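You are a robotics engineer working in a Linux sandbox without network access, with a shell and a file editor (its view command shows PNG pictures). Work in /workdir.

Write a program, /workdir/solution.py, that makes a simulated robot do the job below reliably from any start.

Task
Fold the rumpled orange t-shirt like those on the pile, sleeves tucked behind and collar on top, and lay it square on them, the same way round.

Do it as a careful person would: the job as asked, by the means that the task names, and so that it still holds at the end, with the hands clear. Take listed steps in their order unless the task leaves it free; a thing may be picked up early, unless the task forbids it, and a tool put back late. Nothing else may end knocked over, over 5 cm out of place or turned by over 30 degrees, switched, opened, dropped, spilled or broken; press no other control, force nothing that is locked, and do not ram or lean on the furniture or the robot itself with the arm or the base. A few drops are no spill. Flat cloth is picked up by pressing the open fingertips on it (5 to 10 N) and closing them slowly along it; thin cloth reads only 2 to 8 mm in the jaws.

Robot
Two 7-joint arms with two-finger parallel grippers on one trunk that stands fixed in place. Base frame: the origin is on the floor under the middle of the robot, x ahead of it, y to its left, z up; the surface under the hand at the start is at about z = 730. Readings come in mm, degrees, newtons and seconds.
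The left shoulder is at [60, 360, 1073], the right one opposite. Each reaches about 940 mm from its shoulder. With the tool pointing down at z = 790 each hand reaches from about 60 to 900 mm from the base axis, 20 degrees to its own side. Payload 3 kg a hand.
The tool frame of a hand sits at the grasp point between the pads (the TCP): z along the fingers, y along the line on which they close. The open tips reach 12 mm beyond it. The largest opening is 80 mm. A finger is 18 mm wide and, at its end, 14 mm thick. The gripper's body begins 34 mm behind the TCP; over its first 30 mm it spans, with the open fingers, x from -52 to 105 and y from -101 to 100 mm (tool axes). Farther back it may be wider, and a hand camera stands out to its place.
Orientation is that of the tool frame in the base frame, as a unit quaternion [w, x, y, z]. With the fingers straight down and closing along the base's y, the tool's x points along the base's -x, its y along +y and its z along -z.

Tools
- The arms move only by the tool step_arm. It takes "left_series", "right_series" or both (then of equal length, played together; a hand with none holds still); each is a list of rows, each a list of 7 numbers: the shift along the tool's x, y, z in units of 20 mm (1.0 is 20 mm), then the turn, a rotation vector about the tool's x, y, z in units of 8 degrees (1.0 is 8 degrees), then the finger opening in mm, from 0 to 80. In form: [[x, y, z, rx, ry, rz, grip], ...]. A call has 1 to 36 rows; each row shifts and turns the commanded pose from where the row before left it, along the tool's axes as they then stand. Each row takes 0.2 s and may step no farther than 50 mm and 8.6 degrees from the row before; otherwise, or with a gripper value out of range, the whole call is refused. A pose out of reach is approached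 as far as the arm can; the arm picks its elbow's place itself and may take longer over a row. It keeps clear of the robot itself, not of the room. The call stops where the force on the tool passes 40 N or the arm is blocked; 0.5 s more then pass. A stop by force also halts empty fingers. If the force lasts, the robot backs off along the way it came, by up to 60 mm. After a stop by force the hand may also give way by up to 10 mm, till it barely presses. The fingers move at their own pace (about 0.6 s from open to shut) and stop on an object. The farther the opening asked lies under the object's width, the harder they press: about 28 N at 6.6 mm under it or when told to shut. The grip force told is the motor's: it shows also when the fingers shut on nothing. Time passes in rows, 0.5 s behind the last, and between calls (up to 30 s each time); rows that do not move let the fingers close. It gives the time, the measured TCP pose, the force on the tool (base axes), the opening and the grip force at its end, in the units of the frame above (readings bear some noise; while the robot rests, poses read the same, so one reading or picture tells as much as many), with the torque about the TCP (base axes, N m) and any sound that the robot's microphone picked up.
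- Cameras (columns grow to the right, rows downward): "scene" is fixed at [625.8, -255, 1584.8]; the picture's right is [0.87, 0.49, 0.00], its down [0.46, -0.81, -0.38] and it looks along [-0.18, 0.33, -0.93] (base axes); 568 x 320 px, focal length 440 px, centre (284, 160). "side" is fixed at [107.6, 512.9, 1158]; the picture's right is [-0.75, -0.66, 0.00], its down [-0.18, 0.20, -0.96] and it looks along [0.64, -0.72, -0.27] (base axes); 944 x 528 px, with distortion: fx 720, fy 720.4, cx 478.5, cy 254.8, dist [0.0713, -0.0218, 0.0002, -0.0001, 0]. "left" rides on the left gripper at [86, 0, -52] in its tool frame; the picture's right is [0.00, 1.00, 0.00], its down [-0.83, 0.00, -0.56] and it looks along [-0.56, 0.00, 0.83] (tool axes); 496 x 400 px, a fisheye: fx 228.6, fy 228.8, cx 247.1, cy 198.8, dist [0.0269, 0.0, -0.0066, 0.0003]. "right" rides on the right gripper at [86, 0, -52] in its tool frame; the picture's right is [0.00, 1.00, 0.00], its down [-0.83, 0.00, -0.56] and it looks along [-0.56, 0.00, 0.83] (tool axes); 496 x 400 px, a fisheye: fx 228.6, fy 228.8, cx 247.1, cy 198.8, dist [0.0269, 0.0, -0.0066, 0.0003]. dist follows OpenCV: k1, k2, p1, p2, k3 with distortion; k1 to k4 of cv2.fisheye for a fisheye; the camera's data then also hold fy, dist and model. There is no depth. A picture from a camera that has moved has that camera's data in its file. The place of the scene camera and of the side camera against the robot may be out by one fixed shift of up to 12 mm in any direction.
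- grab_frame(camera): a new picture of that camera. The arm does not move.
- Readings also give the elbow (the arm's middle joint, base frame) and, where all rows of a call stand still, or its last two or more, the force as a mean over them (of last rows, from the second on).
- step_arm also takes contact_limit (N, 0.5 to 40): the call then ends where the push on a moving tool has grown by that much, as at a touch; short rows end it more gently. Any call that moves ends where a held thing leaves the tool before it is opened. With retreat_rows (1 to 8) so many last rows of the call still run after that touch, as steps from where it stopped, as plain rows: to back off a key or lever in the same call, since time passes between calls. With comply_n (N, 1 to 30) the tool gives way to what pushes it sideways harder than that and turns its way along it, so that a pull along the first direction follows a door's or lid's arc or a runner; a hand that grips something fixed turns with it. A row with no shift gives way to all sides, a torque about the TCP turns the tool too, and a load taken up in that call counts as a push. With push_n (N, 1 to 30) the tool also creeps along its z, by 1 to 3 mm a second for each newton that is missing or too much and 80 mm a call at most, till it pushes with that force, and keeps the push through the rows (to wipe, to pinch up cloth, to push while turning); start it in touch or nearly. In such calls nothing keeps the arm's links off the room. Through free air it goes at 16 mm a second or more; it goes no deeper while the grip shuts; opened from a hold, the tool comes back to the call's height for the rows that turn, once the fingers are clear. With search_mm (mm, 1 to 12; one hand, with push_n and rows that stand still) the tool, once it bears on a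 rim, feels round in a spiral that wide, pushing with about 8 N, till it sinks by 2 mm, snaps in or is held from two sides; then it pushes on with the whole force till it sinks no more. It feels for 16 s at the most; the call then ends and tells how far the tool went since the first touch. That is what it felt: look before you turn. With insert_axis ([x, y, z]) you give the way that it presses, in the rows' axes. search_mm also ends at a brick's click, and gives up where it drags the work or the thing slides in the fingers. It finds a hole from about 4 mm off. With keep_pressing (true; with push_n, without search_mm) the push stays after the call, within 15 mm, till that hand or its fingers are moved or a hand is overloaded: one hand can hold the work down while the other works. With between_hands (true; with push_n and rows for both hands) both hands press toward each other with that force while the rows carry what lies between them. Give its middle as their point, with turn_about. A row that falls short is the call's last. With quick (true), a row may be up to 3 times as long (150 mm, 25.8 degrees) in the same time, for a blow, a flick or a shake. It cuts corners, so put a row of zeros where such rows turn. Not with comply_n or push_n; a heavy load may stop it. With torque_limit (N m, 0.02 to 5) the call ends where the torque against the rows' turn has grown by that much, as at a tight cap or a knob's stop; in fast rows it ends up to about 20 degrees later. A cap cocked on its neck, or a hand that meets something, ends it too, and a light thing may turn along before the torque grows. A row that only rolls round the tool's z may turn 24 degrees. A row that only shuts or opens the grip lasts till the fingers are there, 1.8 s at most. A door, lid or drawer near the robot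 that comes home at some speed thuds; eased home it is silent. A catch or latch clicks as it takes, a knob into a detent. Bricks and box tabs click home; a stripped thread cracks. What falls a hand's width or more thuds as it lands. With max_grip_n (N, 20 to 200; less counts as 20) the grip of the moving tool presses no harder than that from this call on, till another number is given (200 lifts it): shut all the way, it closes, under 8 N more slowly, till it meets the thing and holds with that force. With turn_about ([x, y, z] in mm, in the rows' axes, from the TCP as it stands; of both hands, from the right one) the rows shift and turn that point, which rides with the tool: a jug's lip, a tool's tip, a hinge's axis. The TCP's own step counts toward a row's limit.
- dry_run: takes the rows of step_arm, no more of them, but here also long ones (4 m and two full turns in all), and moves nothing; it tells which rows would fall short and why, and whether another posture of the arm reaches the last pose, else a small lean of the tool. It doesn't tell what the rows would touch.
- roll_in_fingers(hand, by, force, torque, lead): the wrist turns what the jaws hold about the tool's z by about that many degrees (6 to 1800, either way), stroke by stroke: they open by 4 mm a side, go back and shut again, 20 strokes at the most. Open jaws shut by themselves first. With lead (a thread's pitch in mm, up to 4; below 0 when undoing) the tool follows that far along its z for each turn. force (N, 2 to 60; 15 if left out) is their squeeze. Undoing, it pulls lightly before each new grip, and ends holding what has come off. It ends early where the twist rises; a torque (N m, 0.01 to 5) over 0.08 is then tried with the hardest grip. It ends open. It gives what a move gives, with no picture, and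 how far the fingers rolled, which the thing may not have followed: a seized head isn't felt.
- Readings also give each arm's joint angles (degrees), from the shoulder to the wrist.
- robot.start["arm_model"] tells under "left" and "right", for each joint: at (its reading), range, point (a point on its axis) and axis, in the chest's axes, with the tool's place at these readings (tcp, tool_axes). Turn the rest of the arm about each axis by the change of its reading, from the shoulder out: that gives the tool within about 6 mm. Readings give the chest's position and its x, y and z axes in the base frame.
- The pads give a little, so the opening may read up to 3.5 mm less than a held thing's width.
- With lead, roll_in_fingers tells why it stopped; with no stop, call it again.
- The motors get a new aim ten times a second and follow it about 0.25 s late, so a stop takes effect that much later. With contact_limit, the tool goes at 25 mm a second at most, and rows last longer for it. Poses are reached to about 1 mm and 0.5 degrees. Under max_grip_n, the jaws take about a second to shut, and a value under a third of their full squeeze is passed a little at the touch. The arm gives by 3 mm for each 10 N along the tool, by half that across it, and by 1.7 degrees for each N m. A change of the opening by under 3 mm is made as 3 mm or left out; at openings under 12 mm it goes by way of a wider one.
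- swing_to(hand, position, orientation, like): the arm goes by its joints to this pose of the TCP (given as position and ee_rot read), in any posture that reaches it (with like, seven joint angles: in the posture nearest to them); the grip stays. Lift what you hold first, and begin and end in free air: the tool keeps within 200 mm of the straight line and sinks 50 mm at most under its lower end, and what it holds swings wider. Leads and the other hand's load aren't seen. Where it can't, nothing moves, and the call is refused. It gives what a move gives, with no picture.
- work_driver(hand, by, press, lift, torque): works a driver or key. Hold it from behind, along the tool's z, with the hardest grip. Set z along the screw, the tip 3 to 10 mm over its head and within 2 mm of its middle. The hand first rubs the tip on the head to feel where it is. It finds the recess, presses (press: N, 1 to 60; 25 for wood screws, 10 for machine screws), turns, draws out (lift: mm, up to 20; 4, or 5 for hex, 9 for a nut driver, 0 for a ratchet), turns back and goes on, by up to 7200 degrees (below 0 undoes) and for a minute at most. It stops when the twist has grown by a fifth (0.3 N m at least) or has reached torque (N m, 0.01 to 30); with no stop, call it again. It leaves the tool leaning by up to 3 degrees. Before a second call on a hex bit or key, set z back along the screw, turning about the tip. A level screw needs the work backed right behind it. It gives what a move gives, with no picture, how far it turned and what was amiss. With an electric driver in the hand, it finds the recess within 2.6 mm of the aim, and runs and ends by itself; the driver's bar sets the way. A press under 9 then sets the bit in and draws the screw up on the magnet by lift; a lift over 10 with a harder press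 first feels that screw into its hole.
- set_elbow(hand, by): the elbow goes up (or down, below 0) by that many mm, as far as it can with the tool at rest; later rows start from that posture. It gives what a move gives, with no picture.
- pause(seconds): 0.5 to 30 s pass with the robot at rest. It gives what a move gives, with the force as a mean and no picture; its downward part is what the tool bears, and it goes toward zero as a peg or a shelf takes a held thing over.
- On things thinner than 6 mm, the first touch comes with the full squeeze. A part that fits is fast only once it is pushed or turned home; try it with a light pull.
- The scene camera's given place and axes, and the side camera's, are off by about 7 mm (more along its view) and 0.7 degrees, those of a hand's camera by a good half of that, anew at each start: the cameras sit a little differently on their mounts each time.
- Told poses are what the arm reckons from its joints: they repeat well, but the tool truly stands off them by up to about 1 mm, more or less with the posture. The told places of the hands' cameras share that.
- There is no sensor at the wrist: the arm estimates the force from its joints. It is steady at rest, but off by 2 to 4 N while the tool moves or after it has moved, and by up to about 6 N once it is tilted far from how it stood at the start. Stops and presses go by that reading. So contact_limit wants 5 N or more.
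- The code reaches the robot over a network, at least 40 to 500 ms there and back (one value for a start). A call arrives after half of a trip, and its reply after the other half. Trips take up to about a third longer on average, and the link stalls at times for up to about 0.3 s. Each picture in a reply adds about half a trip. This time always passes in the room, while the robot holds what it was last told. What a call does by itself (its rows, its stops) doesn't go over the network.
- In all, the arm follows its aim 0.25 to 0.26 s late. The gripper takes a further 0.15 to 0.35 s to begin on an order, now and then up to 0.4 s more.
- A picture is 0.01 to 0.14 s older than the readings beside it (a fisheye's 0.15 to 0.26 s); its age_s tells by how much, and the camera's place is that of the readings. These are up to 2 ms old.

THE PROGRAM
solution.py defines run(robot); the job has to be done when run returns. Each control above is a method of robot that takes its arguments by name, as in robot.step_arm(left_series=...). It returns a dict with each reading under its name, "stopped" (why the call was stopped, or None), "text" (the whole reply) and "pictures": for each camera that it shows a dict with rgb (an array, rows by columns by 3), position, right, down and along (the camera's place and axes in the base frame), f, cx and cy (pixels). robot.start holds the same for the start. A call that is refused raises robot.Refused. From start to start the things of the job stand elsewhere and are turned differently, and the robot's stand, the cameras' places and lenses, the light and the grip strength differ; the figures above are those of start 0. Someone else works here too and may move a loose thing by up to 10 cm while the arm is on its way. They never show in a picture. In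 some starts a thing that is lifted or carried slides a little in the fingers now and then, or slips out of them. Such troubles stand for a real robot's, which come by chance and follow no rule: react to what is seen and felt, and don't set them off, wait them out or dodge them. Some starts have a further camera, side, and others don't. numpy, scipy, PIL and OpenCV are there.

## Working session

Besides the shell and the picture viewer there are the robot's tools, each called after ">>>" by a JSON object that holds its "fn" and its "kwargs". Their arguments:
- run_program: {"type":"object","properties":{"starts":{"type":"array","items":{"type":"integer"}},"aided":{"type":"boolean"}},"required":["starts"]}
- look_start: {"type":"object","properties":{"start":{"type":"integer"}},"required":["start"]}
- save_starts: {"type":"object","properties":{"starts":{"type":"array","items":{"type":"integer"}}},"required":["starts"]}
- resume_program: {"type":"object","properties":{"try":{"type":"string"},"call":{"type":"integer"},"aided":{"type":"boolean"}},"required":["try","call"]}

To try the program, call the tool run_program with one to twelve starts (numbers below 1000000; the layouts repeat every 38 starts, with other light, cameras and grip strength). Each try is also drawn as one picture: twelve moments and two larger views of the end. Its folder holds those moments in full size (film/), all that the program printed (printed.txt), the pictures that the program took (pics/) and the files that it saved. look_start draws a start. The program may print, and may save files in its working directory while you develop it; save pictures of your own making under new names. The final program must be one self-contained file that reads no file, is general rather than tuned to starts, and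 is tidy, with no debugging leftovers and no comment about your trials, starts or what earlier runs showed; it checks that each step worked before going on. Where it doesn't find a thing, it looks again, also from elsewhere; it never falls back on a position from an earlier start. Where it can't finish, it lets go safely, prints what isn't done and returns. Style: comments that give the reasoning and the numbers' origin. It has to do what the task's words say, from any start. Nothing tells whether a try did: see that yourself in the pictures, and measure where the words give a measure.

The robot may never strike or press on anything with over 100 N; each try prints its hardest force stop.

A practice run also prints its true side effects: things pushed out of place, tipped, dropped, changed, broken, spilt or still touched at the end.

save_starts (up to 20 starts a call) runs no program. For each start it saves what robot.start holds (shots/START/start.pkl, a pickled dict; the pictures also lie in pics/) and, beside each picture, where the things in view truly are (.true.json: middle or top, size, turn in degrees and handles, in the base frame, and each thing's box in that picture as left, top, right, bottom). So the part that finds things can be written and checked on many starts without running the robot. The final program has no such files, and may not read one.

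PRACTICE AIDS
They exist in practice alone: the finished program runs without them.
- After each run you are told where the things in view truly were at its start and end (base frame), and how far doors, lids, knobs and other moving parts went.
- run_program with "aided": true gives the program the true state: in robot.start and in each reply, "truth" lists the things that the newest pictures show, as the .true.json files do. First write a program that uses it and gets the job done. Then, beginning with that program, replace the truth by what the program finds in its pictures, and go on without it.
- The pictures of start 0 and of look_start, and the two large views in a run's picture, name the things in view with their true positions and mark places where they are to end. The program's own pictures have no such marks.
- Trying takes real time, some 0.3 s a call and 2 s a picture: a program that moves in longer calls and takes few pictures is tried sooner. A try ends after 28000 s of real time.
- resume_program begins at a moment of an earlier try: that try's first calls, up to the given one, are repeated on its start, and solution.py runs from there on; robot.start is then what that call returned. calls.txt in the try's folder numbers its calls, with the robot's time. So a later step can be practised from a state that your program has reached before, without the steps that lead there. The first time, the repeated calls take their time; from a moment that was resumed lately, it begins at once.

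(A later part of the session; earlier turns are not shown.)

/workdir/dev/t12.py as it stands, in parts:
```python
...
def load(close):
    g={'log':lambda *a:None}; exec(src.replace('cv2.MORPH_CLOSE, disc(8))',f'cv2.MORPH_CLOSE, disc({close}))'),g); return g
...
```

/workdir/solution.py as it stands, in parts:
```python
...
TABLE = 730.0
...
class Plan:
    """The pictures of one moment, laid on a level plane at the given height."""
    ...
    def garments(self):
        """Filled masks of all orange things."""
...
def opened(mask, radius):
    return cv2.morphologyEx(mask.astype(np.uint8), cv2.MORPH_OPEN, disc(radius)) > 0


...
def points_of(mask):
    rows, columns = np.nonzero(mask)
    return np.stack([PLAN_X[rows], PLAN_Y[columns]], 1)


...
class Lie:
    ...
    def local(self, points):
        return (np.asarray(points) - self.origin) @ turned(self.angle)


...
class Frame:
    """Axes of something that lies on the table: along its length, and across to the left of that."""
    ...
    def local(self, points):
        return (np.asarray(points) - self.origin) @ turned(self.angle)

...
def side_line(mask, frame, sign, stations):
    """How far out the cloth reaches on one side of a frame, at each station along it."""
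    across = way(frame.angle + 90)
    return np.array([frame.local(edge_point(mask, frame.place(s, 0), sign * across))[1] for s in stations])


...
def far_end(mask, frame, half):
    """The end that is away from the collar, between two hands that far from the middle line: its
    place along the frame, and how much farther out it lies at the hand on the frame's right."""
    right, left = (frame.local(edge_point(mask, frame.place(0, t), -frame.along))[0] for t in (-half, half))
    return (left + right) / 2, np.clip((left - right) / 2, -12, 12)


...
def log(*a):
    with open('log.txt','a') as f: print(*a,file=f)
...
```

```bash
cd /workdir && python3 dev/first.py 028; grep -h '^stack' runs/028_start*/log.txt | head -50; cp src/c_job.py dev/c_job_028.py; cp src/b3_finding.py dev/b3_028.py; cp solution.py dev/solution_028.py
```

```text
0 corners [[-139,-101,24],[89,-110,-5],[88,105,3],[-128,114,21]] top 36 hem [[36,112,-14],[43,-69,2]] neck [107,9,2]  W inset 11 half 96 free 209 skew -8
5 corners [[-115,-108,22],[97,-98,2],[78,136,12],[-123,119,12]] top 36 hem [[79,102,9],[72,-85,11]] neck [110,27,2]  H inset 11 half 100 free 192 skew -5
5 corners [[-121,-102,13],[84,-121,2],[93,121,20],[-109,117,10]] top 32 hem [[98,112,-21],[79,-99,5]] neck [113,7,2]  again half 98 mid 4 17 start -115 free 194 skew 5
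5 corners [[-120,-100,18],[90,-121,-11],[121,111,-2],[-94,118,6]] top 29 hem [[121,107,-13],[100,-81,8]] neck [113,5,2]  again half 89 mid 0 2 start -117 free 192 skew 4
11 corners [[-110,-111,20],[89,-101,1],[98,123,24],[-118,112,20]] top 40 hem [[81,91,11],[68,-77,13]] neck [115,26,2]  W inset 17 half 92 free 189 skew -3
11 corners [[-123,-112,23],[80,-115,-1],[83,119,17],[-121,108,18]] top 39 hem [[91,71,5],[78,-84,12]] neck [107,7,4]  again half 100 mid -2 18 start -119 free 202 skew 7
11 corners [[-122,-111,18],[98,-113,-10],[124,84,2],[-104,109,18]] top 39 hem [[111,42,9],[88,-84,18]] neck [114,4,20]  again half 94 mid 0 3 start -128 free 195 skew 6
12 corners [[-122,-103,28],[89,-116,19],[91,108,12],[-128,105,16]] top 36 hem [[67,84,6],[66,-81,6]] neck [109,8,2]  W inset 17 half 92 free 202 skew 0
12 corners [[-135,-92,21],[67,-134,-5],[87,117,4],[-123,111,12]] top 35 hem [[86,84,12],[64,-107,1]] neck [104,-12,2]  again half 90 mid -2 0 start -130 free 207 skew 0
12 corners [[-122,-96,19],[77,-136,-4],[102,116,-4],[-111,110,9]] top 39 hem [[95,76,11],[87,-99,3]] neck [111,-10,2]  again half 90 mid -1 -11 start -132 free 198 skew 0
14 corners [[-110,-108,24],[113,-100,8],[110,92,13],[-110,103,12]] top 45 hem [[80,63,6],[88,-80,2]] neck [120,3,2]  H inset 17 half 92 free 191 skew -1
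14 corners [[-127,-111,20],[87,-116,16],[91,96,14],[-118,108,25]] top 46 hem [[84,77,13],[88,-85,2]] neck [106,3,4]  again half 99 mid 1 -4 start -113 free 206 skew 0
14 corners [[-116,-111,19],[98,-124,-11],[108,128,-5],[-88,107,13]] top 42 hem [[108,120,-13],[112,-92,-1]] neck [113,1,5]  again half 91 mid 1 -4 start -122 free 192 skew 7
19 corners [[-97,-110,21],[119,-101,2],[95,122,10],[-120,103,17]] top 35 hem [[92,90,8],[85,-102,1]] neck [119,36,0]  H inset 17 half 93 free 191 skew 10
19 corners [[-114,-99,18],[105,-116,5],[88,124,13],[-108,119,13]] top 34 hem [[106,65,11],[89,-109,-9]] neck [119,25,4]  again half 93 mid -8 16 start -114 free 199 skew 0
19 corners [[-120,-98,17],[89,-133,3],[130,74,10],[-105,109,19]] top 33 hem [[122,42,8],[95,-112,-15]] neck [114,8,12]  again half 90 mid 2 10 start -116 free 192 skew 2
22 corners [[-128,-90,21],[94,-91,9],[111,93,11],[-123,115,18]] top 40 hem [[56,88,15],[78,-57,4]] neck [112,22,2]  W inset 17 half 86 free 197 skew -7
22 corners [[-138,-97,19],[78,-117,6],[94,88,18],[-124,106,9]] top 37 hem [[75,76,19],[84,-71,2]] neck [105,2,2]  again half 85 mid 6 10 start -129 free 211 skew 3
22 corners [[-125,-99,12],[95,-110,4],[98,101,8],[-123,97,14]] top 35 hem [[96,68,7],[105,-61,2]] neck [110,19,11]  again half 92 mid -2 -8 start -132 free 203 skew 2
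25 corners [[-116,-108,19],[95,-98,26],[78,119,33],[-127,111,8]] top 42 hem [[72,97,14],[87,-58,8]] neck [97,13,6]  H inset 11 half 99 free 186 skew 4
25 corners [[-128,-111,12],[93,-117,8],[99,107,0],[-122,112,19]] top 37 hem [[96,97,3],[98,-72,4]] neck [99,1,14]  again half 91 mid 3 15 start -120 free 203 skew 2
25 corners [[-130,-108,15],[106,-114,14],[120,105,-5],[-109,113,10]] top 41 hem [[117,89,10],[95,-74,9]] neck [98,1,19]  again half 98 mid 0 -4 start -123 free 191 skew 3
30 corners [[-127,-89,12],[87,-115,3],[101,111,10],[-101,139,7]] top 39 hem [[54,72,8],[86,-59,2]] neck [107,3,5]  H inset 17 half 85 free 192 skew -11
30 corners [[-142,-96,19],[68,-128,-4],[88,117,-1],[-132,111,10]] top 47 hem [[69,98,5],[80,-86,16]] neck [85,5,7]  again half 94 mid 20 -6 start -116 free 205 skew 2
30 corners [[66,425,-31],[16,276,-31],[-98,405,-31],[-105,313,-23]] top 70 hem [[8,438,-40],[22,385,-39]] neck [28,332,-39]  again half 96 mid 7 -10 start -118 free 177 skew 11
32 corners [[-119,-98,23],[96,-105,8],[116,87,26],[-120,107,24]] top 38 hem [[85,76,10],[50,-51,19]] neck [114,14,2]  W inset 11 half 94 free 191 skew -3
32 corners [[-131,-95,12],[74,-118,9],[90,113,0],[-122,108,13]] top 37 hem [[86,59,8],[51,-52,21]] neck [104,7,2]  again half 86 mid 2 9 start -121 free 206 skew 2
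32 corners [[-124,-98,18],[68,-123,0],[106,111,0],[-105,111,8]] top 42 hem [[101,49,8],[66,-61,27]] neck [106,-4,6]  again half 92 mid -1 3 start -124 free 196 skew 5
33 corners [[-133,-90,23],[83,-106,13],[98,104,14],[-118,107,17]] top 39 hem [[72,63,8],[58,-72,2]] neck [99,3,2]  W inset 11 half 84 free 196 skew -11
33 corners [[-132,-96,18],[87,-104,14],[85,120,11],[-125,96,19]] top 37 hem [[89,52,9],[89,-65,2]] neck [106,14,3]  again half 92 mid 8 4 start -129 free 207 skew 5
33 corners [[-123,-91,16],[72,-122,-2],[96,115,15],[-104,109,16]] top 36 hem [[103,38,3],[95,-46,2]] neck [108,-2,4]  again half 81 mid -3 5 start -132 free 201 skew 6
stack over [23. 12.] neck [103.   8.] angle -0.7 misfit 3.5 worst 0.94
stack over [ 1. 16.] neck [112.  19.] angle 3.5 misfit 3.5 worst 0.84
stack over [12. 10.] neck [95.  4.] angle -2.2 misfit 3.7 worst 0.77
stack over [ 2. 13.] neck [96. -4.] angle -5.3 misfit 5.7 worst 0.95
stack over [13. 15.] neck [105.  12.] angle 1.0 misfit 1.6 worst 0.61
stack over [14. 33.] neck [93. -6.] angle -6.7 misfit 2.4 worst 1.34
stack over [ 3. 31.] neck [99. -2.] angle -5.2 misfit 1.8 worst 1.26
stack over [1. 6.] neck [121.   1.] angle 0.2 misfit 2.4 worst 0.41
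stack over [11. 11.] neck [98.  1.] angle 1.1 misfit 3.9 worst 0.66
stack over [-0. 23.] neck [100.   1.] angle 1.0 misfit 3.0 worst 0.91
stack over [ 5. 20.] neck [113.  34.] angle 13.5 misfit 3.0 worst 1.53
stack over [ 1. 18.] neck [103.  23.] angle 7.3 misfit 3.8 worst 1.04
stack over [ 1. 24.] neck [98.  5.] angle 2.5 misfit 3.7 worst 0.97
stack over [9. 6.] neck [110.  18.] angle -0.3 misfit 2.0 worst 0.83
stack over [16. 13.] neck [99.  1.] angle -3.2 misfit 3.4 worst 0.64
stack over [ 3. 16.] neck [96. 11.] angle -0.3 misfit 2.6 worst 0.71
stack over [ 3. 16.] neck [111.  13.] angle 3.4 misfit 4.3 worst 0.71
stack over [ 6. 12.] neck [96. -2.] angle -0.3 misfit 3.4 worst 0.75
stack over [ 5. 15.] neck [89. -0.] angle -1.0 misfit 2.4 worst 1.03
stack over [ 6. 26.] neck [117.  -8.] angle -5.5 misfit 3.9 worst 1.05
stack over [15. 19.] neck [86. -8.] angle -0.6 misfit 6.6 worst 1.18
stack over [-4.  2.] neck [104.  22.] angle 6.0 misfit 4.6 worst 0.99
stack over [3. 7.] neck [113.  17.] angle 0.4 misfit 4.4 worst 0.78
stack over [ 8. 13.] neck [100.   8.] angle -2.5 misfit 3.3 worst 0.55
stack over [ 2. 14.] neck [103.  -5.] angle -7.1 misfit 2.5 worst 0.59
stack over [15.  6.] neck [106.   6.] angle -3.3 misfit 2.0 worst 0.59
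stack over [13.  7.] neck [97. 13.] angle 0.6 misfit 2.6 worst 0.69
stack over [ 8. 14.] neck [99.  4.] angle -3.6 misfit 1.7 worst 0.61
stack over [-1. 17.] neck [108.  20.] angle 1.7 misfit 7.0 worst 1.17
stack over [-2. 16.] neck [103.   9.] angle -1.2 misfit 4.9 worst 0.82
stack over [-2. 13.] neck [98.  6.] angle -2.9 misfit 4.5 worst 0.75
```

```bash
cd /workdir && ls runs/028_start0/ runs/028_start0/pics | head -120; grep -v '^#' runs/028_start0/log.txt | cut -c1-220
```

```text
runs/028_start0/:
calls.txt
d01_heap.pkl
d01_heap.png
d02_tail.pkl
d02_tail.png
d03_diag.pkl
d03_diag.png
d04_lie.pkl
d04_lie.png
d05_lie.pkl
d05_lie.png
d06_lie.pkl
d06_lie.png
d07_lie.pkl
d07_lie.png
d08_lie.pkl
d08_lie.png
d09_strip.pkl
d09_strip.png
d11_hem.pkl
d11_hem.png
d12_packet.pkl
d12_packet.png
d14_packet.pkl
d14_packet.png
d17_end.pkl
d17_end.png
d19_heap.pkl
d19_heap.png
d20_heap.pkl
d20_heap.png
d21_tail.pkl
d21_tail.png
d22_again.pkl
d22_again.png
d23_tail.pkl
d23_tail.png
d24_diag.pkl
d24_diag.png
d25_again.pkl
d25_again.png
d26_tail.pkl
d26_tail.png
d27_diag.pkl
d27_diag.png
film
film.png
log.txt
pics
printed.txt
s10_strip_side.jpg
s13_packet_side.jpg
s15_packet_side.jpg
s16_carry_scene.jpg
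s16_carry_side.jpg
s18_end_side.jpg
solution.py

runs/028_start0/pics:
000_left.json
000_left.png
000_right.json
000_right.png
000_scene.json
000_scene.png
000_side.json
000_side.png
002_left.json
002_left.png
003_right.json
003_right.png
006_left.json
006_left.png
007_right.json
007_right.png
017_right.json
017_right.png
030_left.json
030_left.png
042_left.json
042_left.png
043_right.json
043_right.png
062_left.json
062_left.png
063_right.json
063_right.png
077_left.json
077_left.png
078_right.json
078_right.png
092_left.json
092_left.png
094_right.json
094_right.png
107_left.json
107_left.png
108_right.json
108_right.png
120_left.json
120_left.png
121_right.json
121_right.png
122_side.json
122_side.png
134_left.json
134_left.png
135_right.json
135_right.png
142_left.json
142_left.png
143_right.json
143_right.png
144_side.json
144_side.png
147_right.json
147_right.png
156_right.json
156_right.png
start 0 /workdir/runs/028_start0
near 337.0 pile [ 680. -353.] 0.2 yc 136 xn 367.0
pinched {'left': 4.0}
tail [554. -72.] 404
pinched {'right': 4.0}
diagonal 574 -131
pinched {'left': 6.6}
lie 598 -81 up False length 500 wedge 97 hem 321 True fold [-100, -103, -109, -113, -119, -141, -171, -186] bow 18 span [ 67.  91. 143.] False
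PERFORM turn_over 36 {(0.0, 0.0): inf}
pinched {'left': 3.3, 'right': 2.6}
pinched {'right': 6.6}
lie 625 -91 up True length 494 wedge 103 hem 284 True fold [-117, -111, -108, -109, -112, -115, -116, -119] bow 7 span [110. 112.  97.] False
PERFORM turn_over 36 {(0.0, 0.0): inf}
pinched {'left': 3.0, 'right': 4.0}
lie 582 -91 up False length 500 wedge 96 hem 260 True fold [-112, -112, -109, -108, -109, -110, -108, -109] bow 2 span [122. 106.  80.] False
PERFORM turn_over 36 {(0.0, 0.0): inf}
pinched {'left': 7.9, 'right': 3.3}
lie 613 -94 up True length 490 wedge 103 hem 264 True fold [-120, -114, -108, -105, -105, -104, -104, -102] bow 4 span [120. 112.  82.] False
PERFORM turn_over 36 {(0.0, 0.0): inf}
pinched {'left': 3.3, 'right': 6.3}
lie 578 -92 up False length 503 wedge 96 hem 271 True fold [-108, -102, -100, -100, -100, -100, -100, -104] bow 5 span [113.  99.  85.] True
variant far W
far left 143 356 146
far right 479 251 191
PERFORM fold_far_side 32 {(0.0, 0.0): inf}
pinched {'left': 3.3, 'right': 4.0}
folded [478. 118.] 88.6 length 482 widths [201, 201, 207, 209, 205, 207, 213] widest 111
half collar [483. 308.] drawn 51 skew 2
abreast {'left': ([551.0, -110.0], np.float64(20.0)), 'right': ([394.0, -102.0], np.float64(3.0))}
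PERFORM fold_in_half 28 {(0.5, 0.5): inf}
abreast {'left': ([551.0, -110.0], np.float64(20.0)), 'right': ([394.0, -102.0], np.float64(3.0))}
pinched {'left': 5.0, 'right': 3.6}
half seen 13
folded [481. 196.] 85.8 length 255 widths [216, 220, 220, 218, 219, 219, 219] widest 112
pile [ 680. -357.] 0.8
route 150 [(-41, 80)]
shove -41 80 right 0 [ 803. -461.  754.]
PERFORM shove 35 {(0.0,): inf}
pile [ 606. -306.] 5.6
route 0 []
folded [480. 196.] 85.9 length 254 widths [214, 220, 218, 216, 216, 220, 220] widest 112
variant carry inset 11 half 96 free 209 skew -8
abreast {'left': ([569.0, 92.0], np.float64(20.0)), 'right': ([376.0, 89.0], np.float64(1.0))}
PERFORM carry 19 {(0.5, 0.5): inf}
abreast {'left': ([569.0, 92.0], np.float64(20.0)), 'right': ([376.0, 89.0], np.float64(1.0))}
pinched {'left': 8.6, 'right': 3.0}
pinched {'right': 3.0}
pinched {'right': 3.0}
stack over [23. 12.] neck [103.   8.] angle -0.7 misfit 3.5 worst 0.94
variant again half 96 mid 1 0 start -140 free 215 skew 2
abreast {'left': ([476.0, -221.0], np.float64(12.0)), 'right': ([490.0, -412.0], np.float64(16.0))}
PERFORM lay_again 28 {(0.5, 0.5): inf}
abreast {'left': ([476.0, -221.0], np.float64(12.0)), 'right': ([490.0, -412.0], np.float64(16.0))}
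pinched {'left': 2.6, 'right': 3.3}
pinched {'left': 0.0, 'right': 0.0}
pinched {'left': 0.0, 'right': 0.0}
TROUBLE a pinch caught nothing ['run', 'work', 'check_stack', 'lay_again', 'perform', 'act', 'pinch_abreast', 'pinch']
near 337.0 pile [ 582. -316.] 0.7 yc 136 xn 367.0
pinched {'right': 6.9}
near 337.0 pile [ 621. -304.] 0.0 yc 143 xn 367.0
return 59 -53 -0.8
route 252 [(90, np.float64(52.88099092282385)), (180, np.float64(58.667552422903086))]
shove 90 53 right 0 [ 621. -163.  746.]
PERFORM shove 35 {(0.0,): inf}
return 59 -6 -0.8
route 129 [(180, np.float64(58.68086083231588))]
shove 180 59 right 0 [ 457. -351.  746.]
PERFORM shove 35 {(0.0,): inf}
return 7 -11 1.8
route 0 []
near 337.0 pile [ 674. -347.] 2.0 yc 136 xn 367.0
pinched {'left': 5.3}
tail [584. 164.] 179
again []
pinched {'left': 4.0}
tail [396.  38.] 314
pinched {'right': 4.6}
diagonal 402 129
again [array([633.12279964, 258.87720036])]
pinched {'left': 4.0}
tail [504. -50.] 379
pinched {'right': 5.0}
diagonal 566 -135
pinched {'left': 4.0}
Traceback (most recent call last):
  File "solution.py", line 1309, in run
    try: _run(_S['robot'])
         ~~~~^^^^^^^^^^^^^
  File "solution.py", line 1244, in run
    job.work()
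    ~~~~~~~~^^
  File "solution.py", line 1229, in work
    if _S['attempt']: raise KeyError('opened')
                      ^^^^^^^^^^^^^^^^^^^^^^^^
KeyError: 'opened'
```

```bash
cd /workdir && for s in 19 11 30 22 5; do echo == $s; awk '/^folded/{n++} n==1 || (n==2 && !d){print} n==2{d=1}' runs/028_start$s/log.txt | grep -E 'folded|half|pic|pinched|abreast' | cut -c1-420; done
```

```text
== 19
folded [539. 149.] 92.8 length 466 widths [209, 215, 225, 217, 217, 219, 209] widest 116
half collar [529. 345.] drawn 37 skew 7
abreast {'left': ([632.0, -67.0], np.float64(15.0)), 'right': ([466.0, -61.0], np.float64(13.0))}
PERFORM fold_in_half 28 {(0.5, 0.5): inf}
abreast {'left': ([632.0, -67.0], np.float64(15.0)), 'right': ([466.0, -61.0], np.float64(13.0))}
pinched {'left': 5.8, 'right': 7.1}
#79 pic left corners=[[673,100,761],[637,323,733],[440,309,748],[453,69,739]] top_z=928 own_corners=[[603,149,918],[463,146,898],[588,241,739],[565,191,775]] lies_open=0.31 neck=[550,326,732] 
#80 pic right corners=[[673,100,761],[637,323,733],[440,309,748],[453,68,739]] top_z=928 own_corners=[[603,149,918],[463,145,898],[588,241,739],[565,191,775]] lies_open=0.31 neck=[550,326,732] 
half seen -4
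#86 pic left corners=[[673,129,745],[607,348,751],[412,304,745],[455,94,747]] top_z=771 own_corners=[[588,349,740],[441,303,752],[588,244,736],[568,211,760]] lies_open=0.29 neck=[551,326,732] 
folded [548. 221.] 103.4 length 236 widths [219, 221, 213, 211, 213, 217, 227] widest 120
== 11
folded [624. 182.] 88.5 length 466 widths [205, 207, 213, 211, 213, 215, 215] widest 112
half collar [629. 376.] drawn 39 skew 1
abreast {'left': ([699.0, -36.0], np.float64(8.0)), 'right': ([538.0, -29.0], np.float64(20.0))}
PERFORM fold_in_half 28 {(0.5, 0.5): inf}
abreast {'left': ([699.0, -36.0], np.float64(8.0)), 'right': ([538.0, -29.0], np.float64(20.0))}
pinched {'left': 4.4, 'right': 4.8}
#79 pic left corners=[[741,108,753],[744,334,739],[525,338,744],[522,125,740]] top_z=928 own_corners=[[693,178,907],[545,183,896],[664,274,740],[681,233,745]] lies_open=0.32 neck=[646,357,732] 
#80 pic right corners=[[741,108,753],[744,334,739],[525,338,744],[522,125,740]] top_z=928 own_corners=[[693,178,907],[545,182,896],[664,274,740],[681,233,745]] lies_open=0.32 neck=[646,357,732] 
half seen -14
#86 pic left corners=[[749,335,739],[527,364,736],[497,172,737],[713,139,757]] top_z=777 own_corners=[[706,359,750],[558,369,748],[664,287,736],[674,248,740]] lies_open=0.28 neck=[655,368,732] 
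folded [627. 260.] 82.3 length 230 widths [221, 219, 221, 221, 220, 218, 216] widest 112
== 30
folded [524. 137.] 87.9 length 469 widths [215, 229, 231, 224, 221, 221, 221] widest 118
half collar [532. 341.] drawn 30 skew 3
abreast {'left': ([602.0, -87.0], np.float64(20.0)), 'right': ([431.0, -74.0], np.float64(8.0))}
PERFORM fold_in_half 28 {(0.5, 0.5): inf}
abreast {'left': ([602.0, -87.0], np.float64(20.0)), 'right': ([431.0, -74.0], np.float64(8.0))}
pinched {'left': 3.3, 'right': 5.9}
pinched {'left': 5.0}
#85 pic left corners=[[619,302,738],[424,319,740],[406,90,744],[620,50,769]] top_z=923 own_corners=[[626,140,897],[488,132,900],[563,252,745],[571,202,772]] lies_open=0.33 neck=[535,322,732] 
#86 pic right corners=[[619,302,738],[424,319,740],[406,90,744],[619,50,769]] top_z=923 own_corners=[[625,140,897],[488,132,900],[563,252,745],[571,202,772]] lies_open=0.33 neck=[535,322,732] 
half seen -3
#92 pic left corners=[[639,305,750],[427,330,753],[407,111,748],[635,106,761]] top_z=785 own_corners=[[634,285,749],[500,325,741],[565,255,740],[578,215,749]] lies_open=0.3 neck=[536,323,732] 
folded [524. 213.] 81.3 length 238 widths [211, 225, 223, 220, 226, 228, 233] widest 118
== 22
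folded [523. 148.] 90.4 length 475 widths [201, 201, 203, 207, 205, 205, 205] widest 106
half collar [522. 341.] drawn 44 skew 1
abreast {'left': ([603.0, -71.0], np.float64(18.0)), 'right': ([446.0, -71.0], np.float64(10.0))}
PERFORM fold_in_half 28 {(0.5, 0.5): inf}
abreast {'left': ([603.0, -71.0], np.float64(18.0)), 'right': ([446.0, -71.0], np.float64(10.0))}
pinched {'left': 9.0, 'right': 6.1}
#78 pic left corners=[[633,76,756],[629,312,741],[430,312,741],[422,85,742]] top_z=924 own_corners=[[599,144,908],[473,132,904],[577,240,737],[577,225,756]] lies_open=0.31 neck=[536,326,732] 
#79 pic right corners=[[634,76,756],[629,312,741],[430,312,741],[422,85,742]] top_z=924 own_corners=[[599,144,908],[474,132,904],[577,240,737],[577,225,756]] lies_open=0.31 neck=[536,326,732] 
half seen -3
#85 pic left corners=[[630,108,768],[623,323,757],[429,328,748],[421,104,736]] top_z=785 own_corners=[[604,328,736],[481,329,748],[578,241,737],[572,238,751]] lies_open=0.28 neck=[537,327,732] 
folded [526. 220.] 89.0 length 241 widths [209, 211, 211, 211, 213, 211, 207] widest 106
== 5
folded [527. 142.] 88.3 length 471 widths [203, 208, 205, 209, 211, 213, 209] widest 108
half collar [532. 343.] drawn 35 skew -1
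abreast {'left': ([600.0, -75.0], np.float64(19.0)), 'right': ([441.0, -74.0], np.float64(9.0))}
PERFORM fold_in_half 28 {(0.5, 0.5): inf}
abreast {'left': ([600.0, -75.0], np.float64(19.0)), 'right': ([441.0, -74.0], np.float64(9.0))}
pinched {'left': 8.8, 'right': 4.7}
#83 pic left corners=[[649,77,753],[643,296,735],[431,307,744],[410,92,742]] top_z=922 own_corners=[[604,144,907],[467,141,907],[575,227,740],[604,222,757]] lies_open=0.32 neck=[539,316,732] 
half seen -21
#90 pic left corners=[[643,296,732],[433,312,757],[411,105,742],[638,99,760]] top_z=779 own_corners=[[600,315,746],[460,313,754],[576,229,736],[598,232,741]] lies_open=0.29 neck=[540,317,732] 
folded [532. 212.] 88.0 length 241 widths [223, 223, 225, 225, 223, 217, 211] widest 116
```

```bash
cd /workdir && cat dev/neck.py; for r in 026 027 028; do python3 dev/neck.py $r; done; grep -h '^lie' runs/028_start*/log.txt | sed 's/fold \[.*\] bow/bow/' | cut -c1-150
```

```text
"true neck and corners in each measured strip and packet frame (across: + is the near side), and at the end (+ is left)"
import sys,glob,re,numpy as np
def way(a): return np.array([np.cos(np.radians(a)),np.sin(np.radians(a))])
for d in sorted(glob.glob(f'/workdir/runs/{sys.argv[1]}_start*'),key=lambda d:int(d.split('start')[1])):
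    out=[];last=None;n=0;P=None
    for l in open(d+'/log.txt'):
        if ' pic ' in l:
            if 'own_corners' in l: last=l
            if ' P[' in l: P=re.findall(r'P(\[[-\d,]+\])(-?\d+)',l)[0]
        g=lambda k:np.array(eval(re.search(r'\b'+k+r'=(\S+)',last).group(1)),float)
        if l.startswith('lie') and l.strip().endswith('True'): span=re.search(r'span (\[.*\])',l).group(1).replace('.','').replace('  ',' ')
        if l.startswith('variant far'): out.append(l.split()[2]+' '+span)
        if l.startswith('folded'):
            n+=1
            if n==2: continue
            m=re.match(r'folded \[\s*(\S+)\s+(\S+)\] (\S+) length (\d+)',l); o=np.array([float(m[1]),float(m[2])]); a=float(m[3])
            f=lambda p:np.column_stack([(np.atleast_2d(p)[:,:2]-o)@way(a),(np.atleast_2d(p)[:,:2]-o)@way(a+90)]).round().astype(int)
            c=f(g('own_corners')); c=np.vstack([c[:2][np.argsort(c[:2,1])],c[2:]])
            out.append(f"| {a:5.1f} L{m[4]} neck {str(f(g('neck'))[0].tolist()):11s} hem {str(c[:2].tolist()).replace(' ',''):23s}")
        if l.startswith('variant carry'): out.append('skew '+l.split()[-1])
        if l.startswith('stack'):
            out.append(f"| end {(g('neck')[:2]-eval(P[0]))@way(float(P[1])+90):.0f}"); break
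    print('%2s'%d.split('start')[1],*out)
 0 |  90.1 L483 neck [228, -7]   hem [[-242,-123],[-222,53]] |  86.3 L253 neck [113, -10]  hem [[90,-89],[86,49]]      skew 1 | end 2
 5 |  88.1 L474 neck [223, -2]   hem [[-245,-90],[-234,33]]  |  86.2 L246 neck [102, 3]    hem [[104,-83],[100,36]]    skew 4 | end 10
 6 |  90.8 L486 neck [235, 1]    hem [[-234,-49],[-236,62]]  |  91.2 L250 neck [113, -11]  hem [[100,-38],[88,75]]     skew 4 | end 11
11 |  89.7 L466 neck [230, -9]   hem [[-230,-57],[-225,69]]  |  90.4 L231 neck [103, -9]   hem [[114,-54],[109,80]]    skew 1 | end 1
12 |  90.5 L480 neck [234, -8]   hem [[-230,-58],[-228,53]]  |  92.2 L244 neck [116, -7]   hem [[99,-66],[107,44]]     skew 1 | end 109
14 |  92.9 L472 neck [230, -9]   hem [[-231,-48],[-226,64]]  |  95.5 L240 neck [111, -11]  hem [[98,-67],[103,53]]     skew 4 | end 7
19
22 |  90.6 L468 neck [230, -7]   hem [[-226,-75],[-229,61]]  |  89.4 L246 neck [95, 1]     hem [[108,-44],[88,74]]    
25 |  93.5 L467 neck [225, 1]    hem [[-236,-79],[-232,48]]  | 101.2 L245 neck [102, -4]   hem [[96,-87],[121,24]]     skew 4 | end 15
30 |  89.1 L471 neck [227, -8]   hem [[-240,-87],[-230,22]]  |  88.1 L248 neck [100, 0]    hem [[117,-68],[101,39]]    skew 4 | end -1
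32 |  90.4 L472 neck [229, -9]   hem [[-228,-69],[-230,58]]  |  92.0 L234 neck [108, -12]  hem [[107,-62],[110,64]]    skew 1 | end 17
33 |  88.4 L475 neck [228, -3]   hem [[-235,-63],[-237,53]]  |  92.6 L238 neck [108, -9]   hem [[99,-65],[108,39]]     skew 1 | end 12
 0 W [106 105 93] |  89.8 L485 neck [228, -5]   hem [[-236,-75],[-234,42]]  |  87.4 L251 neck [108, -7]   hem [[113,-67],[101,57]]    skew 0 | end -6
 5 X [112 95 82] |  90.7 L475 neck [224, -9]   hem [[-246,-87],[-233,54]]  |  90.1 L247 neck [101, -11]  hem [[110,-55],[94,73]]     skew 0 | end 52
 6 Z1 [95 94 97] |  92.7 L478 neck [225, -1]   hem [[-226,-52],[-233,56]]  |  91.4 L253 neck [106, 2]    hem [[104,-41],[82,72]]     skew 1 | end -16
11 Z2 [112 96 98] |  87.6 L464 neck [228, -14]  hem [[-228,-64],[-222,53]]  Y [118 96 94] |  89.1 L464 neck [231, -16]  hem [[-230,-56],[-217,59]]  |  91.3 L231 neck [106, -26]  hem [[100,-58],[112,52]]    |  91.7 L237 neck [107, -28]  hem [[99,-62],[113,51]]     skew 1 | end 17
12 H [105 100 102] |  89.9 L481 neck [232, -6]   hem [[-231,-56],[-229,54]]  |  89.3 L245 neck [110, -6]   hem [[118,-55],[95,60]]     skew 1 | end -5
14 X [113 93 78] |  91.9 L473 neck [230, -9]   hem [[-242,-76],[-223,63]]  |  97.7 L238 neck [105, -23]  hem [[118,-64],[96,72]]     skew 1 | end 45
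19 Y [113 108 100] |  94.8 L470 neck [230, -20]  hem [[-240,-56],[-227,74]]  | 103.9 L244 neck [108, -36]  hem [[103,-74],[95,71]]     skew 0 | end 33
22 W [103 95 88] |  90.2 L473 neck [228, -10]  hem [[-237,-82],[-230,37]]  |  89.5 L240 neck [105, -9]   hem [[114,-71],[102,54]]    skew 1 | end 15
25 Y [95 91 82] |  94.5 L467 neck [228, -8]   hem [[-242,-77],[-230,52]]  |  92.1 L234 neck [100, 6]    hem [[115,-88],[107,54]]    skew 1 | end 16
30 Z1 [102 94 86] |  89.0 L465 neck [222, 0]    hem [[-229,-90],[-233,23]]  |  85.6 L238 neck [101, 4]    hem [[113,-81],[108,29]]    skew 0 | end 10
32 H [120 105 89] |  90.6 L468 neck [229, -9]   hem [[-223,-86],[-232,57]]  |  91.0 L241 neck [113, -12]  hem [[112,-55],[102,66]]    skew 0 | end 12
33 Z2 [113 106 101] |  88.6 L471 neck [225, -9]   hem [[-232,-59],[-234,48]]  |  87.4 L244 neck [105, -1]   hem [[104,-61],[98,56]]     skew 1 | end 1
 0 W [113 99 85] |  88.6 L482 neck [227, -5]   hem [[-239,-79],[-226,52]]  |  85.9 L254 neck [112, -8]   hem [[100,-82],[82,59]]     skew -8 | end 9
 5 H [95 88 92] |  88.3 L471 neck [223, 0]    hem [[-235,-75],[-241,56]]  |  88.3 L242 neck [105, -5]   hem [[105,-65],[99,75]]     skew -5 | end 27
 6 H [103 105 107]
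11 W [120 99 109] |  88.5 L466 neck [233, -15]  hem [[-230,-66],[-221,79]]  |  81.7 L231 neck [111, -12]  hem [[109,-64],[98,84]]     skew -3 | end 26
12 W [101 99 100] |  91.0 L483 neck [234, -10]  hem [[-233,-57],[-228,60]]  |  92.1 L240 neck [112, -9]   hem [[111,-66],[96,57]]     skew 0 | end 8
14 H [96 79 96] |  92.5 L473 neck [231, -4]   hem [[-233,-65],[-231,59]]  |  96.2 L237 neck [109, -9]   hem [[99,-66],[115,54]]     skew -1 | end 3
19 H [112 103 96] |  92.8 L466 neck [228, -15]  hem [[-239,-59],[-222,78]]  | 103.2 L235 neck [102, -27]  hem [[115,-68],[104,85]]    skew 10 | end 36
22 W [102 96 92] |  90.4 L475 neck [228, -8]   hem [[-235,-77],[-232,42]]  |  88.0 L242 neck [108, -7]   hem [[112,-74],[108,49]]    skew -7 | end 22
25 H [100 97 90] |  93.3 L465 neck [228, -10]  hem [[-238,-75],[-231,46]]  |  97.3 L231 neck [101, -12]  hem [[112,-83],[111,40]]    skew 4 | end 13
30 H [106 94 69] |  87.9 L469 neck [228, -1]   hem [[-245,-96],[-221,25]]  |  80.3 L239 neck [110, 7]    hem [[90,-96],[106,43]]     skew -11 | end 3
32 W [115 105 98] |  90.9 L470 neck [227, -9]   hem [[-235,-56],[-231,55]]  |  90.2 L235 neck [108, -5]   hem [[117,-62],[104,58]]    skew -3 | end 14
33 W [98 96 98] |  90.2 L475 neck [224, 2]    hem [[-232,-60],[-235,51]]  |  87.7 L243 neck [99, 5]     hem [[112,-49],[102,61]]    skew -11 | end 3
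lie 598 -81 up False length 500 wedge 97 hem 321 True bow 18 span [ 67.  91. 143.] False
lie 625 -91 up True length 494 wedge 103 hem 284 True bow 7 span [110. 112.  97.] False
lie 582 -91 up False length 500 wedge 96 hem 260 True bow 2 span [122. 106.  80.] False
lie 613 -94 up True length 490 wedge 103 hem 264 True bow 4 span [120. 112.  82.] False
lie 578 -92 up False length 503 wedge 96 hem 271 True bow 5 span [113.  99.  85.] True
lie 502 -81 up False length 485 wedge 101 hem 301 True bow 3 span [ 90.  94. 123.] False
lie 505 -92 up True length 474 wedge 99 hem 264 True bow 4 span [114. 100.  82.] False
lie 556 -90 up False length 473 wedge 98 hem 286 True bow 2 span [120.  99. 109.] True
lie 488 -87 up False length 498 wedge 99 hem 307 True bow 2 span [100.  54. 123.] False
lie 679 -89 up True length 492 wedge 102 hem 287 True bow 3 span [103. 104. 101.] False
lie 659 -89 up False length 502 wedge 97 hem 282 True bow 2 span [101.  99. 100.] True
lie 609 -85 up False length 494 wedge 100 hem 294 True bow 10 span [ 89.  87. 114.] True
lie 640 -88 up True length 485 wedge 102 hem 284 True bow 1 span [103.  95. 101.] False
lie 506 -86 up False length 494 wedge 97 hem 278 True bow 2 span [96. 79. 96.] True
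lie 574 -83 up False length 492 wedge 100 hem 315 True bow 6 span [105. 109. 129.] False
lie 597 -89 up True length 480 wedge 101 hem 286 True bow 4 span [109. 106. 100.] False
lie 613 -89 up False length 493 wedge 99 hem 278 True bow 3 span [112. 103.  96.] True
lie 504 -83 up False length 494 wedge 99 hem 296 True bow 13 span [ 81.  91. 119.] False
lie 681 -90 up True length 491 wedge 103 hem 272 True bow 2 span [103. 103.  89.] False
lie 584 -88 up False length 497 wedge 97 hem 270 True bow 1 span [102.  96.  92.] True
lie 547 -81 up False length 489 wedge 96 hem 306 True bow 15 span [ 74.  92. 128.] False
lie 595 -87 up True length 476 wedge 106 hem 270 True bow 2 span [99. 94. 87.] False
lie 572 -86 up False length 488 wedge 96 hem 276 True bow 3 span [100.  97.  90.] True
lie 552 -84 up False length 488 wedge 99 hem 304 True bow 14 span [ 81. 101. 130.] False
lie 589 -92 up True length 481 wedge 101 hem 266 True bow 2 span [103. 104.  85.] False
lie 558 -95 up False length 488 wedge 95 hem 247 True bow 2 span [106.  94.  69.] True
lie 526 -86 up False length 491 wedge 99 hem 292 True bow 3 span [106.  91. 109.] True
lie 638 -91 up True length 485 wedge 104 hem 276 True bow 2 span [109.  99.  90.] False
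lie 646 -90 up False length 490 wedge 96 hem 278 True bow 2 span [115. 105.  98.] True
lie 507 -85 up False length 490 wedge 96 hem 306 True bow 13 span [ 76.  88. 132.] False
lie 664 -90 up True length 487 wedge 104 hem 278 True bow 4 span [ 98. 100.  95.] False
lie 600 -89 up False length 494 wedge 97 hem 276 True bow 1 span [98. 96. 98.] True
lie 561 -85 up False length 491 wedge 101 hem 294 True bow 13 span [ 76.  85. 113.] False
lie 630 -89 up True length 486 wedge 104 hem 276 True bow 3 span [99. 95. 89.] False
lie 595 -90 up False length 493 wedge 97 hem 276 True bow 2 span [95. 88. 92.] True
lie 569 -84 up False length 505 wedge 97 hem 301 True bow 3 span [ 86.  98. 124.] False
lie 636 -90 up True length 493 wedge 103 hem 278 True bow 2 span [104. 105.  93.] False
lie 679 -89 up False length 501 wedge 94 hem 288 True bow 1 span [103. 105. 107.] True
```

```bash
cd /workdir && cat > dev/banana.py <<'E'
import sys,glob,re,pickle,runpy,os,numpy as np
os.chdir('/tmp'); G=runpy.run_path('/workdir/solution.py'); globals().update(G)
for run in sys.argv[1:]:
  for d in sorted(glob.glob(f'/workdir/runs/{run}_start*'),key=lambda d:int(d.split('start')[1])):
    F=[re.match(r'folded \[\s*(\S+)\s+(\S+)\] (\S+) length (\d+)',l) for l in open(d+'/log.txt') if l.startswith('folded')]
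    st=sorted(glob.glob(d+'/d*_strip.pkl')); pk=sorted(glob.glob(d+'/d*_packet.pkl'))
    if not st or not pk: continue
    st=[s for s in st if s<pk[0]][-1]
    P=[(float(m[1]),float(m[2]),float(m[3]),int(m[4])) for m in F]; i=next(k for k,p in enumerate(P) if p[3]<300)
    fr=Frame(P[i-1][:2],P[i-1][2]); out=[]
    for f,S in ((st,np.arange(-200,181,40.)),(pk[0],None)):
        plan=Plan(pickle.load(open(f,'rb')),TABLE+12)
        o=fr.origin if S is not None else np.array(P[i][:2])
        m=min(plan.garments(),key=lambda m:np.linalg.norm(points_of(m).mean(0)-o)); m=opened(m,5)
        if S is None: S=fr.local(o)[0]+np.array([-90,-45,0,45,80.])
        r,l=(side_line(m,fr,s,S) for s in(-1,1)); out.append(((r+l)/2).round().astype(int).tolist())
    print(run,'%2s'%d.split('start')[1],P[i-1][2],P[i][2],*out)
E
python3 dev/banana.py 026 027 028
```

```text
026  0 90.1 86.4 [-2, 2, 3, 4, 5, 2, 0, -2, -4, -3] [10, 8, 3, 2, -2]
026  5 88.1 86.3 [1, -1, -1, 2, 0, 0, 1, 0, 0, -1] [4, -1, -1, 0, 3]
026  6 90.8 91.3 [-1, 1, 0, -1, -3, -1, 0, 0, 2, 2] [-14, -12, -13, -13, -11]
026 11 89.7 90.4 [-1, 0, -2, -2, -1, 0, 1, 0, 0, -1] [-10, -9, -8, -9, -7]
026 12 90.5 92.3 [1, 0, 2, -2, -1, 1, 1, 1, 0, 0] [0, 4, 4, 8, 8]
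026 14 92.9 95.0 [0, 0, -1, -2, -2, -1, 1, 2, 1, 0] [2, 4, 8, 10, 8]
026 22 90.6 89.8 [2, -1, -1, 1, -1, -3, -1, -1, -2, 0] [-10, -7, -4, -3, 5]
026 25 93.5 100.8 [3, 2, 0, 0, -1, -2, -1, 1, 0, 2] [-3, -4, 4, 12, 15]
026 30 89.1 88.0 [-1, -2, 2, 0, 1, 0, -2, -3, -3, 1] [-7, -7, -8, -5, -3]
026 32 90.4 92.3 [2, 0, -2, -4, -2, 1, 2, 2, 0, 0] [-5, -5, -2, 0, -1]
026 33 88.4 92.8 [-1, -1, 0, 2, -1, -1, 0, 0, -1, 2] [-5, 0, 3, 5, 5]
027  0 89.8 87.8 [1, -1, 1, 1, 1, -1, -1, -1, 0, 0] [1, 2, -1, -4, -5]
027  5 90.7 91.6 [2, -1, 0, -2, -2, -2, -2, -1, 0, 0] [-10, -10, -7, -4, -2]
027  6 92.7 91.2 [-4, -3, -1, 2, 4, 5, 7, 5, 0, -4] [-9, -11, -12, -14, -12]
027 11 87.6 74.5 [-5, -2, -2, 0, 2, 4, 5, 4, 2, -7] [17, 11, 0, -12, -6]
027 12 89.9 90.2 [0, 0, -1, -1, 0, 1, 2, 0, 0, -1] [-8, -9, -7, -7, -7]
027 14 91.9 97.7 [2, -2, -2, -2, -1, 0, 0, 2, 1, 0] [-21, -17, -9, -4, 0]
027 19 94.8 104.4 [5, 2, -1, -4, -5, -3, 0, 0, 2, 4] [-18, -13, -4, 7, 11]
027 22 90.2 89.9 [0, 0, 1, -1, 0, -1, -1, 0, 0, 0] [-4, -5, -6, -6, -4]
027 25 94.5 91.5 [4, -2, -7, -4, -4, -2, 0, 1, 4, 4] [4, -1, 0, -1, 3]
027 30 89.0 86.0 [-5, -2, -1, 1, 6, 6, 4, 2, -1, -7] [3, 2, 0, -4, -6]
027 32 90.6 91.6 [0, 0, 1, -2, -1, -2, 0, 0, 0, 1] [-8, -6, -3, -2, -2]
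027 33 88.6 86.9 [-5, -2, 1, 4, 4, 4, 4, 1, -5, -6] [-1, -1, -3, -4, -7]
028  0 88.6 85.8 [0, 1, -1, -1, 1, 0, -1, -1, -2, -2] [2, 1, -2, -2, -7]
028  5 88.3 88.0 [1, 0, 0, 1, 0, 0, 0, 0, 1, 0] [-3, -4, -3, -1, 2]
028 11 88.5 82.3 [-2, -2, -1, 2, 2, 3, 4, 1, 0, -1] [9, 3, 0, -5, -6]
028 12 91.0 91.9 [-1, -1, -1, 0, 0, 0, 0, 2, 0, -1] [0, 3, 3, 5, 5]
028 14 92.5 95.6 [0, 0, 0, -2, -2, 0, 0, 0, 0, 0] [-6, -3, -2, 1, 6]
028 19 92.8 103.4 [3, 2, -1, -3, -3, -1, 1, 4, 1, 2] [-29, -21, -11, 0, 6]
028 22 90.4 89.0 [0, 0, -1, -1, -2, -1, 1, 2, 0, -1] [-2, -3, -4, -3, -6]
028 25 93.3 96.8 [2, 1, -1, -2, -2, -3, -2, 1, 1, 3] [-3, -2, 3, 5, 9]
028 30 87.9 81.3 [-2, -3, -3, 0, -1, 0, 2, 0, 1, 0] [9, 8, 2, -5, 1]
028 32 90.9 89.9 [-1, -1, -2, -1, -2, 0, 2, -1, -1, -2] [5, 5, 4, 4, 6]
028 33 90.2 87.5 [0, -1, 1, 0, 1, 1, -1, 0, -1, 0] [1, -3, -3, -4, -4]
```

```bash
cd /workdir && cat > dev/banana2.py <<'E'
import sys,glob,re,pickle,runpy,os,numpy as np
os.chdir('/tmp'); G=runpy.run_path('/workdir/solution.py'); globals().update(G)
rows=[]
for run in sys.argv[1:]:
  for d in sorted(glob.glob(f'/workdir/runs/{run}_start*'),key=lambda d:int(d.split('start')[1])):
    L=open(d+'/log.txt').read().split('\n')
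    F=[re.match(r'folded \[\s*(\S+)\s+(\S+)\] (\S+) length (\d+)',l) for l in L if l.startswith('folded')]
    st=sorted(glob.glob(d+'/d*_strip.pkl')); pk=sorted(glob.glob(d+'/d*_packet.pkl'))
    if not st or not pk: continue
    st=[s for s in st if s<pk[0]][-1]
    P=[(float(m[1]),float(m[2]),float(m[3]),int(m[4])) for m in F]; i=next(k for k,p in enumerate(P) if p[3]<300)
    fr=Frame(P[i-1][:2],P[i-1][2]); out=[]
    for f,S in ((st,np.arange(-200,181,40.)),(pk[0],None)):
        plan=Plan(pickle.load(open(f,'rb')),TABLE+12)
        o=fr.origin if S is not None else np.array(P[i][:2])
        m=min(plan.garments(),key=lambda m:np.linalg.norm(points_of(m).mean(0)-o)); m=opened(m,5)
        if S is None: S=fr.local(o)[0]+np.array([-90,-45,0,45,80.])
        else: sk=far_end(m,fr,83)[1]
        r,l=(side_line(m,fr,s,S) for s in(-1,1)); out.append(((r+l)/2))
    k=next(n for n,l in enumerate(L) if l.startswith('half seen')); t=[l for l in L[:k] if 'own_corners' in l][-1]
    c=np.array(eval(re.search(r'own_corners=(\S+)',t).group(1)))[:2]; c=c[np.argsort(c[:,0])]
    tilt=np.degrees((c[1,2]-c[0,2])/(c[1,0]-c[0,0])); pin=[l for l in L[:k] if l.startswith('pinched') and 'left' in l and 'right' in l][-1]
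    pl,pr=map(float,re.findall(r': ([\d.]+)',pin))
    bow=out[0][3:7].mean()-out[0][[0,1,8,9]].mean(); tw=out[1][0]-out[1][-1]
    rows.append([P[i-1][2]-90,bow,tilt,sk,pl-pr,tw])
    print(run,'%2s'%d.split('start')[1],'angle %.1f bow %.1f hemtilt %.1f skew %.0f pinch %.1f  fold-collar %.0f'%tuple(rows[-1]))
R=np.array(rows); print(np.corrcoef(R.T)[-1].round(2))
for cols in ([0],[1],[0,1],[0,1,2],[1,2],[0,1,3]):
    X=np.column_stack([R[:,cols],np.ones(len(R))]); b=np.linalg.lstsq(X,R[:,-1],rcond=None)[0]; print(cols,b.round(2),(R[:,-1]-X@b).std().round(1),R[:,-1].std().round(1))
E
python3 dev/banana2.py 026 027 028
```

```text
026  0 angle 0.1 bow 4.4 hemtilt -4.5 skew 6 pinch 0.0  fold-collar 12
026  5 angle -1.9 bow 1.2 hemtilt -2.2 skew 1 pinch 2.2  fold-collar 2
026  6 angle 0.8 bow -2.6 hemtilt 7.3 skew -1 pinch 2.9  fold-collar -3
026 11 angle -0.3 bow -0.1 hemtilt 9.7 skew 2 pinch -1.7  fold-collar -4
026 12 angle 0.5 bow -0.4 hemtilt -3.5 skew 1 pinch -3.3  fold-collar -8
026 14 angle 2.9 bow -1.2 hemtilt 8.5 skew 3 pinch -0.7  fold-collar -6
026 22 angle 0.6 bow -0.9 hemtilt 6.5 skew -0 pinch 2.5  fold-collar -15
026 25 angle 3.5 bow -2.5 hemtilt 3.8 skew -0 pinch 0.9  fold-collar -17
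026 30 angle -0.9 bow 1.1 hemtilt -6.1 skew -0 pinch -0.9  fold-collar -5
026 32 angle 0.4 bow -0.9 hemtilt 5.7 skew 1 pinch 2.0  fold-collar -4
026 33 angle -1.6 bow 0.1 hemtilt 4.7 skew -2 pinch 0.5  fold-collar -11
027  0 angle -0.2 bow -0.4 hemtilt 0.4 skew -2 pinch 3.7  fold-collar 6
027  5 angle 0.7 bow -2.6 hemtilt 4.3 skew 4 pinch 0.9  fold-collar -7
027  6 angle 2.7 bow 7.1 hemtilt 5.5 skew -1 pinch 2.9  fold-collar 3
027 11 angle -2.4 bow 5.8 hemtilt 4.2 skew 3 pinch 2.4  fold-collar 23
027 12 angle -0.1 bow 1.1 hemtilt 6.2 skew 1 pinch 0.0  fold-collar -1
027 14 angle 1.9 bow -0.8 hemtilt 1.6 skew 5 pinch 5.0  fold-collar -21
027 19 angle 4.8 bow -6.2 hemtilt 6.5 skew 6 pinch -1.0  fold-collar -30
027 22 angle 0.2 bow -0.6 hemtilt 11.0 skew 2 pinch 1.8  fold-collar 0
027 25 angle 4.5 bow -4.6 hemtilt -2.4 skew 2 pinch -0.3  fold-collar 1
027 30 angle -1.0 bow 8.4 hemtilt 4.6 skew -5 pinch 2.9  fold-collar 9
027 32 angle 0.6 bow -1.9 hemtilt 0.0 skew -2 pinch 3.7  fold-collar -6
027 33 angle -1.4 bow 8.1 hemtilt 0.0 skew -3 pinch 2.7  fold-collar 6
028  0 angle -1.4 bow 0.4 hemtilt -1.7 skew 2 pinch 1.4  fold-collar 9
028  5 angle -1.7 bow -0.1 hemtilt 0.0 skew -1 pinch 4.1  fold-collar -4
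028 11 angle -1.5 bow 3.6 hemtilt 4.3 skew 2 pinch -0.4  fold-collar 14
028 12 angle 1.0 bow 0.4 hemtilt 7.5 skew 1 pinch -1.3  fold-collar -5
028 14 angle 2.5 bow -0.9 hemtilt 0.9 skew -0 pinch 3.3  fold-collar -12
028 19 angle 2.8 bow -3.3 hemtilt 8.2 skew 7 pinch -1.3  fold-collar -35
028 22 angle 0.4 bow -0.6 hemtilt 1.8 skew 1 pinch 2.9  fold-collar 5
028 25 angle 3.3 bow -4.0 hemtilt 4.8 skew 3 pinch 1.7  fold-collar -12
028 30 angle -2.1 bow 1.5 hemtilt -1.3 skew 4 pinch -2.6  fold-collar 9
028 32 angle 0.9 bow 1.1 hemtilt 3.4 skew 1 pinch 2.3  fold-collar -0
028 33 angle 0.2 bow 0.9 hemtilt 0.9 skew -0 pinch 3.0  fold-collar 4
[-0.64  0.68 -0.31 -0.3   0.13  1.  ]
[0] [-3.96 -0.83] 8.9 11.6
[1] [ 2.37 -3.76] 8.6 11.6
[0, 1] [-2.29  1.6  -2.25] 7.9 11.6
[0, 1, 2] [-2.06  1.59 -0.4  -1.19] 7.7 11.6
[1, 2] [ 2.25 -0.56 -2.07] 8.3 11.6
[0, 1, 3] [-2.33  1.64  0.17 -2.42] 7.8 11.6
```

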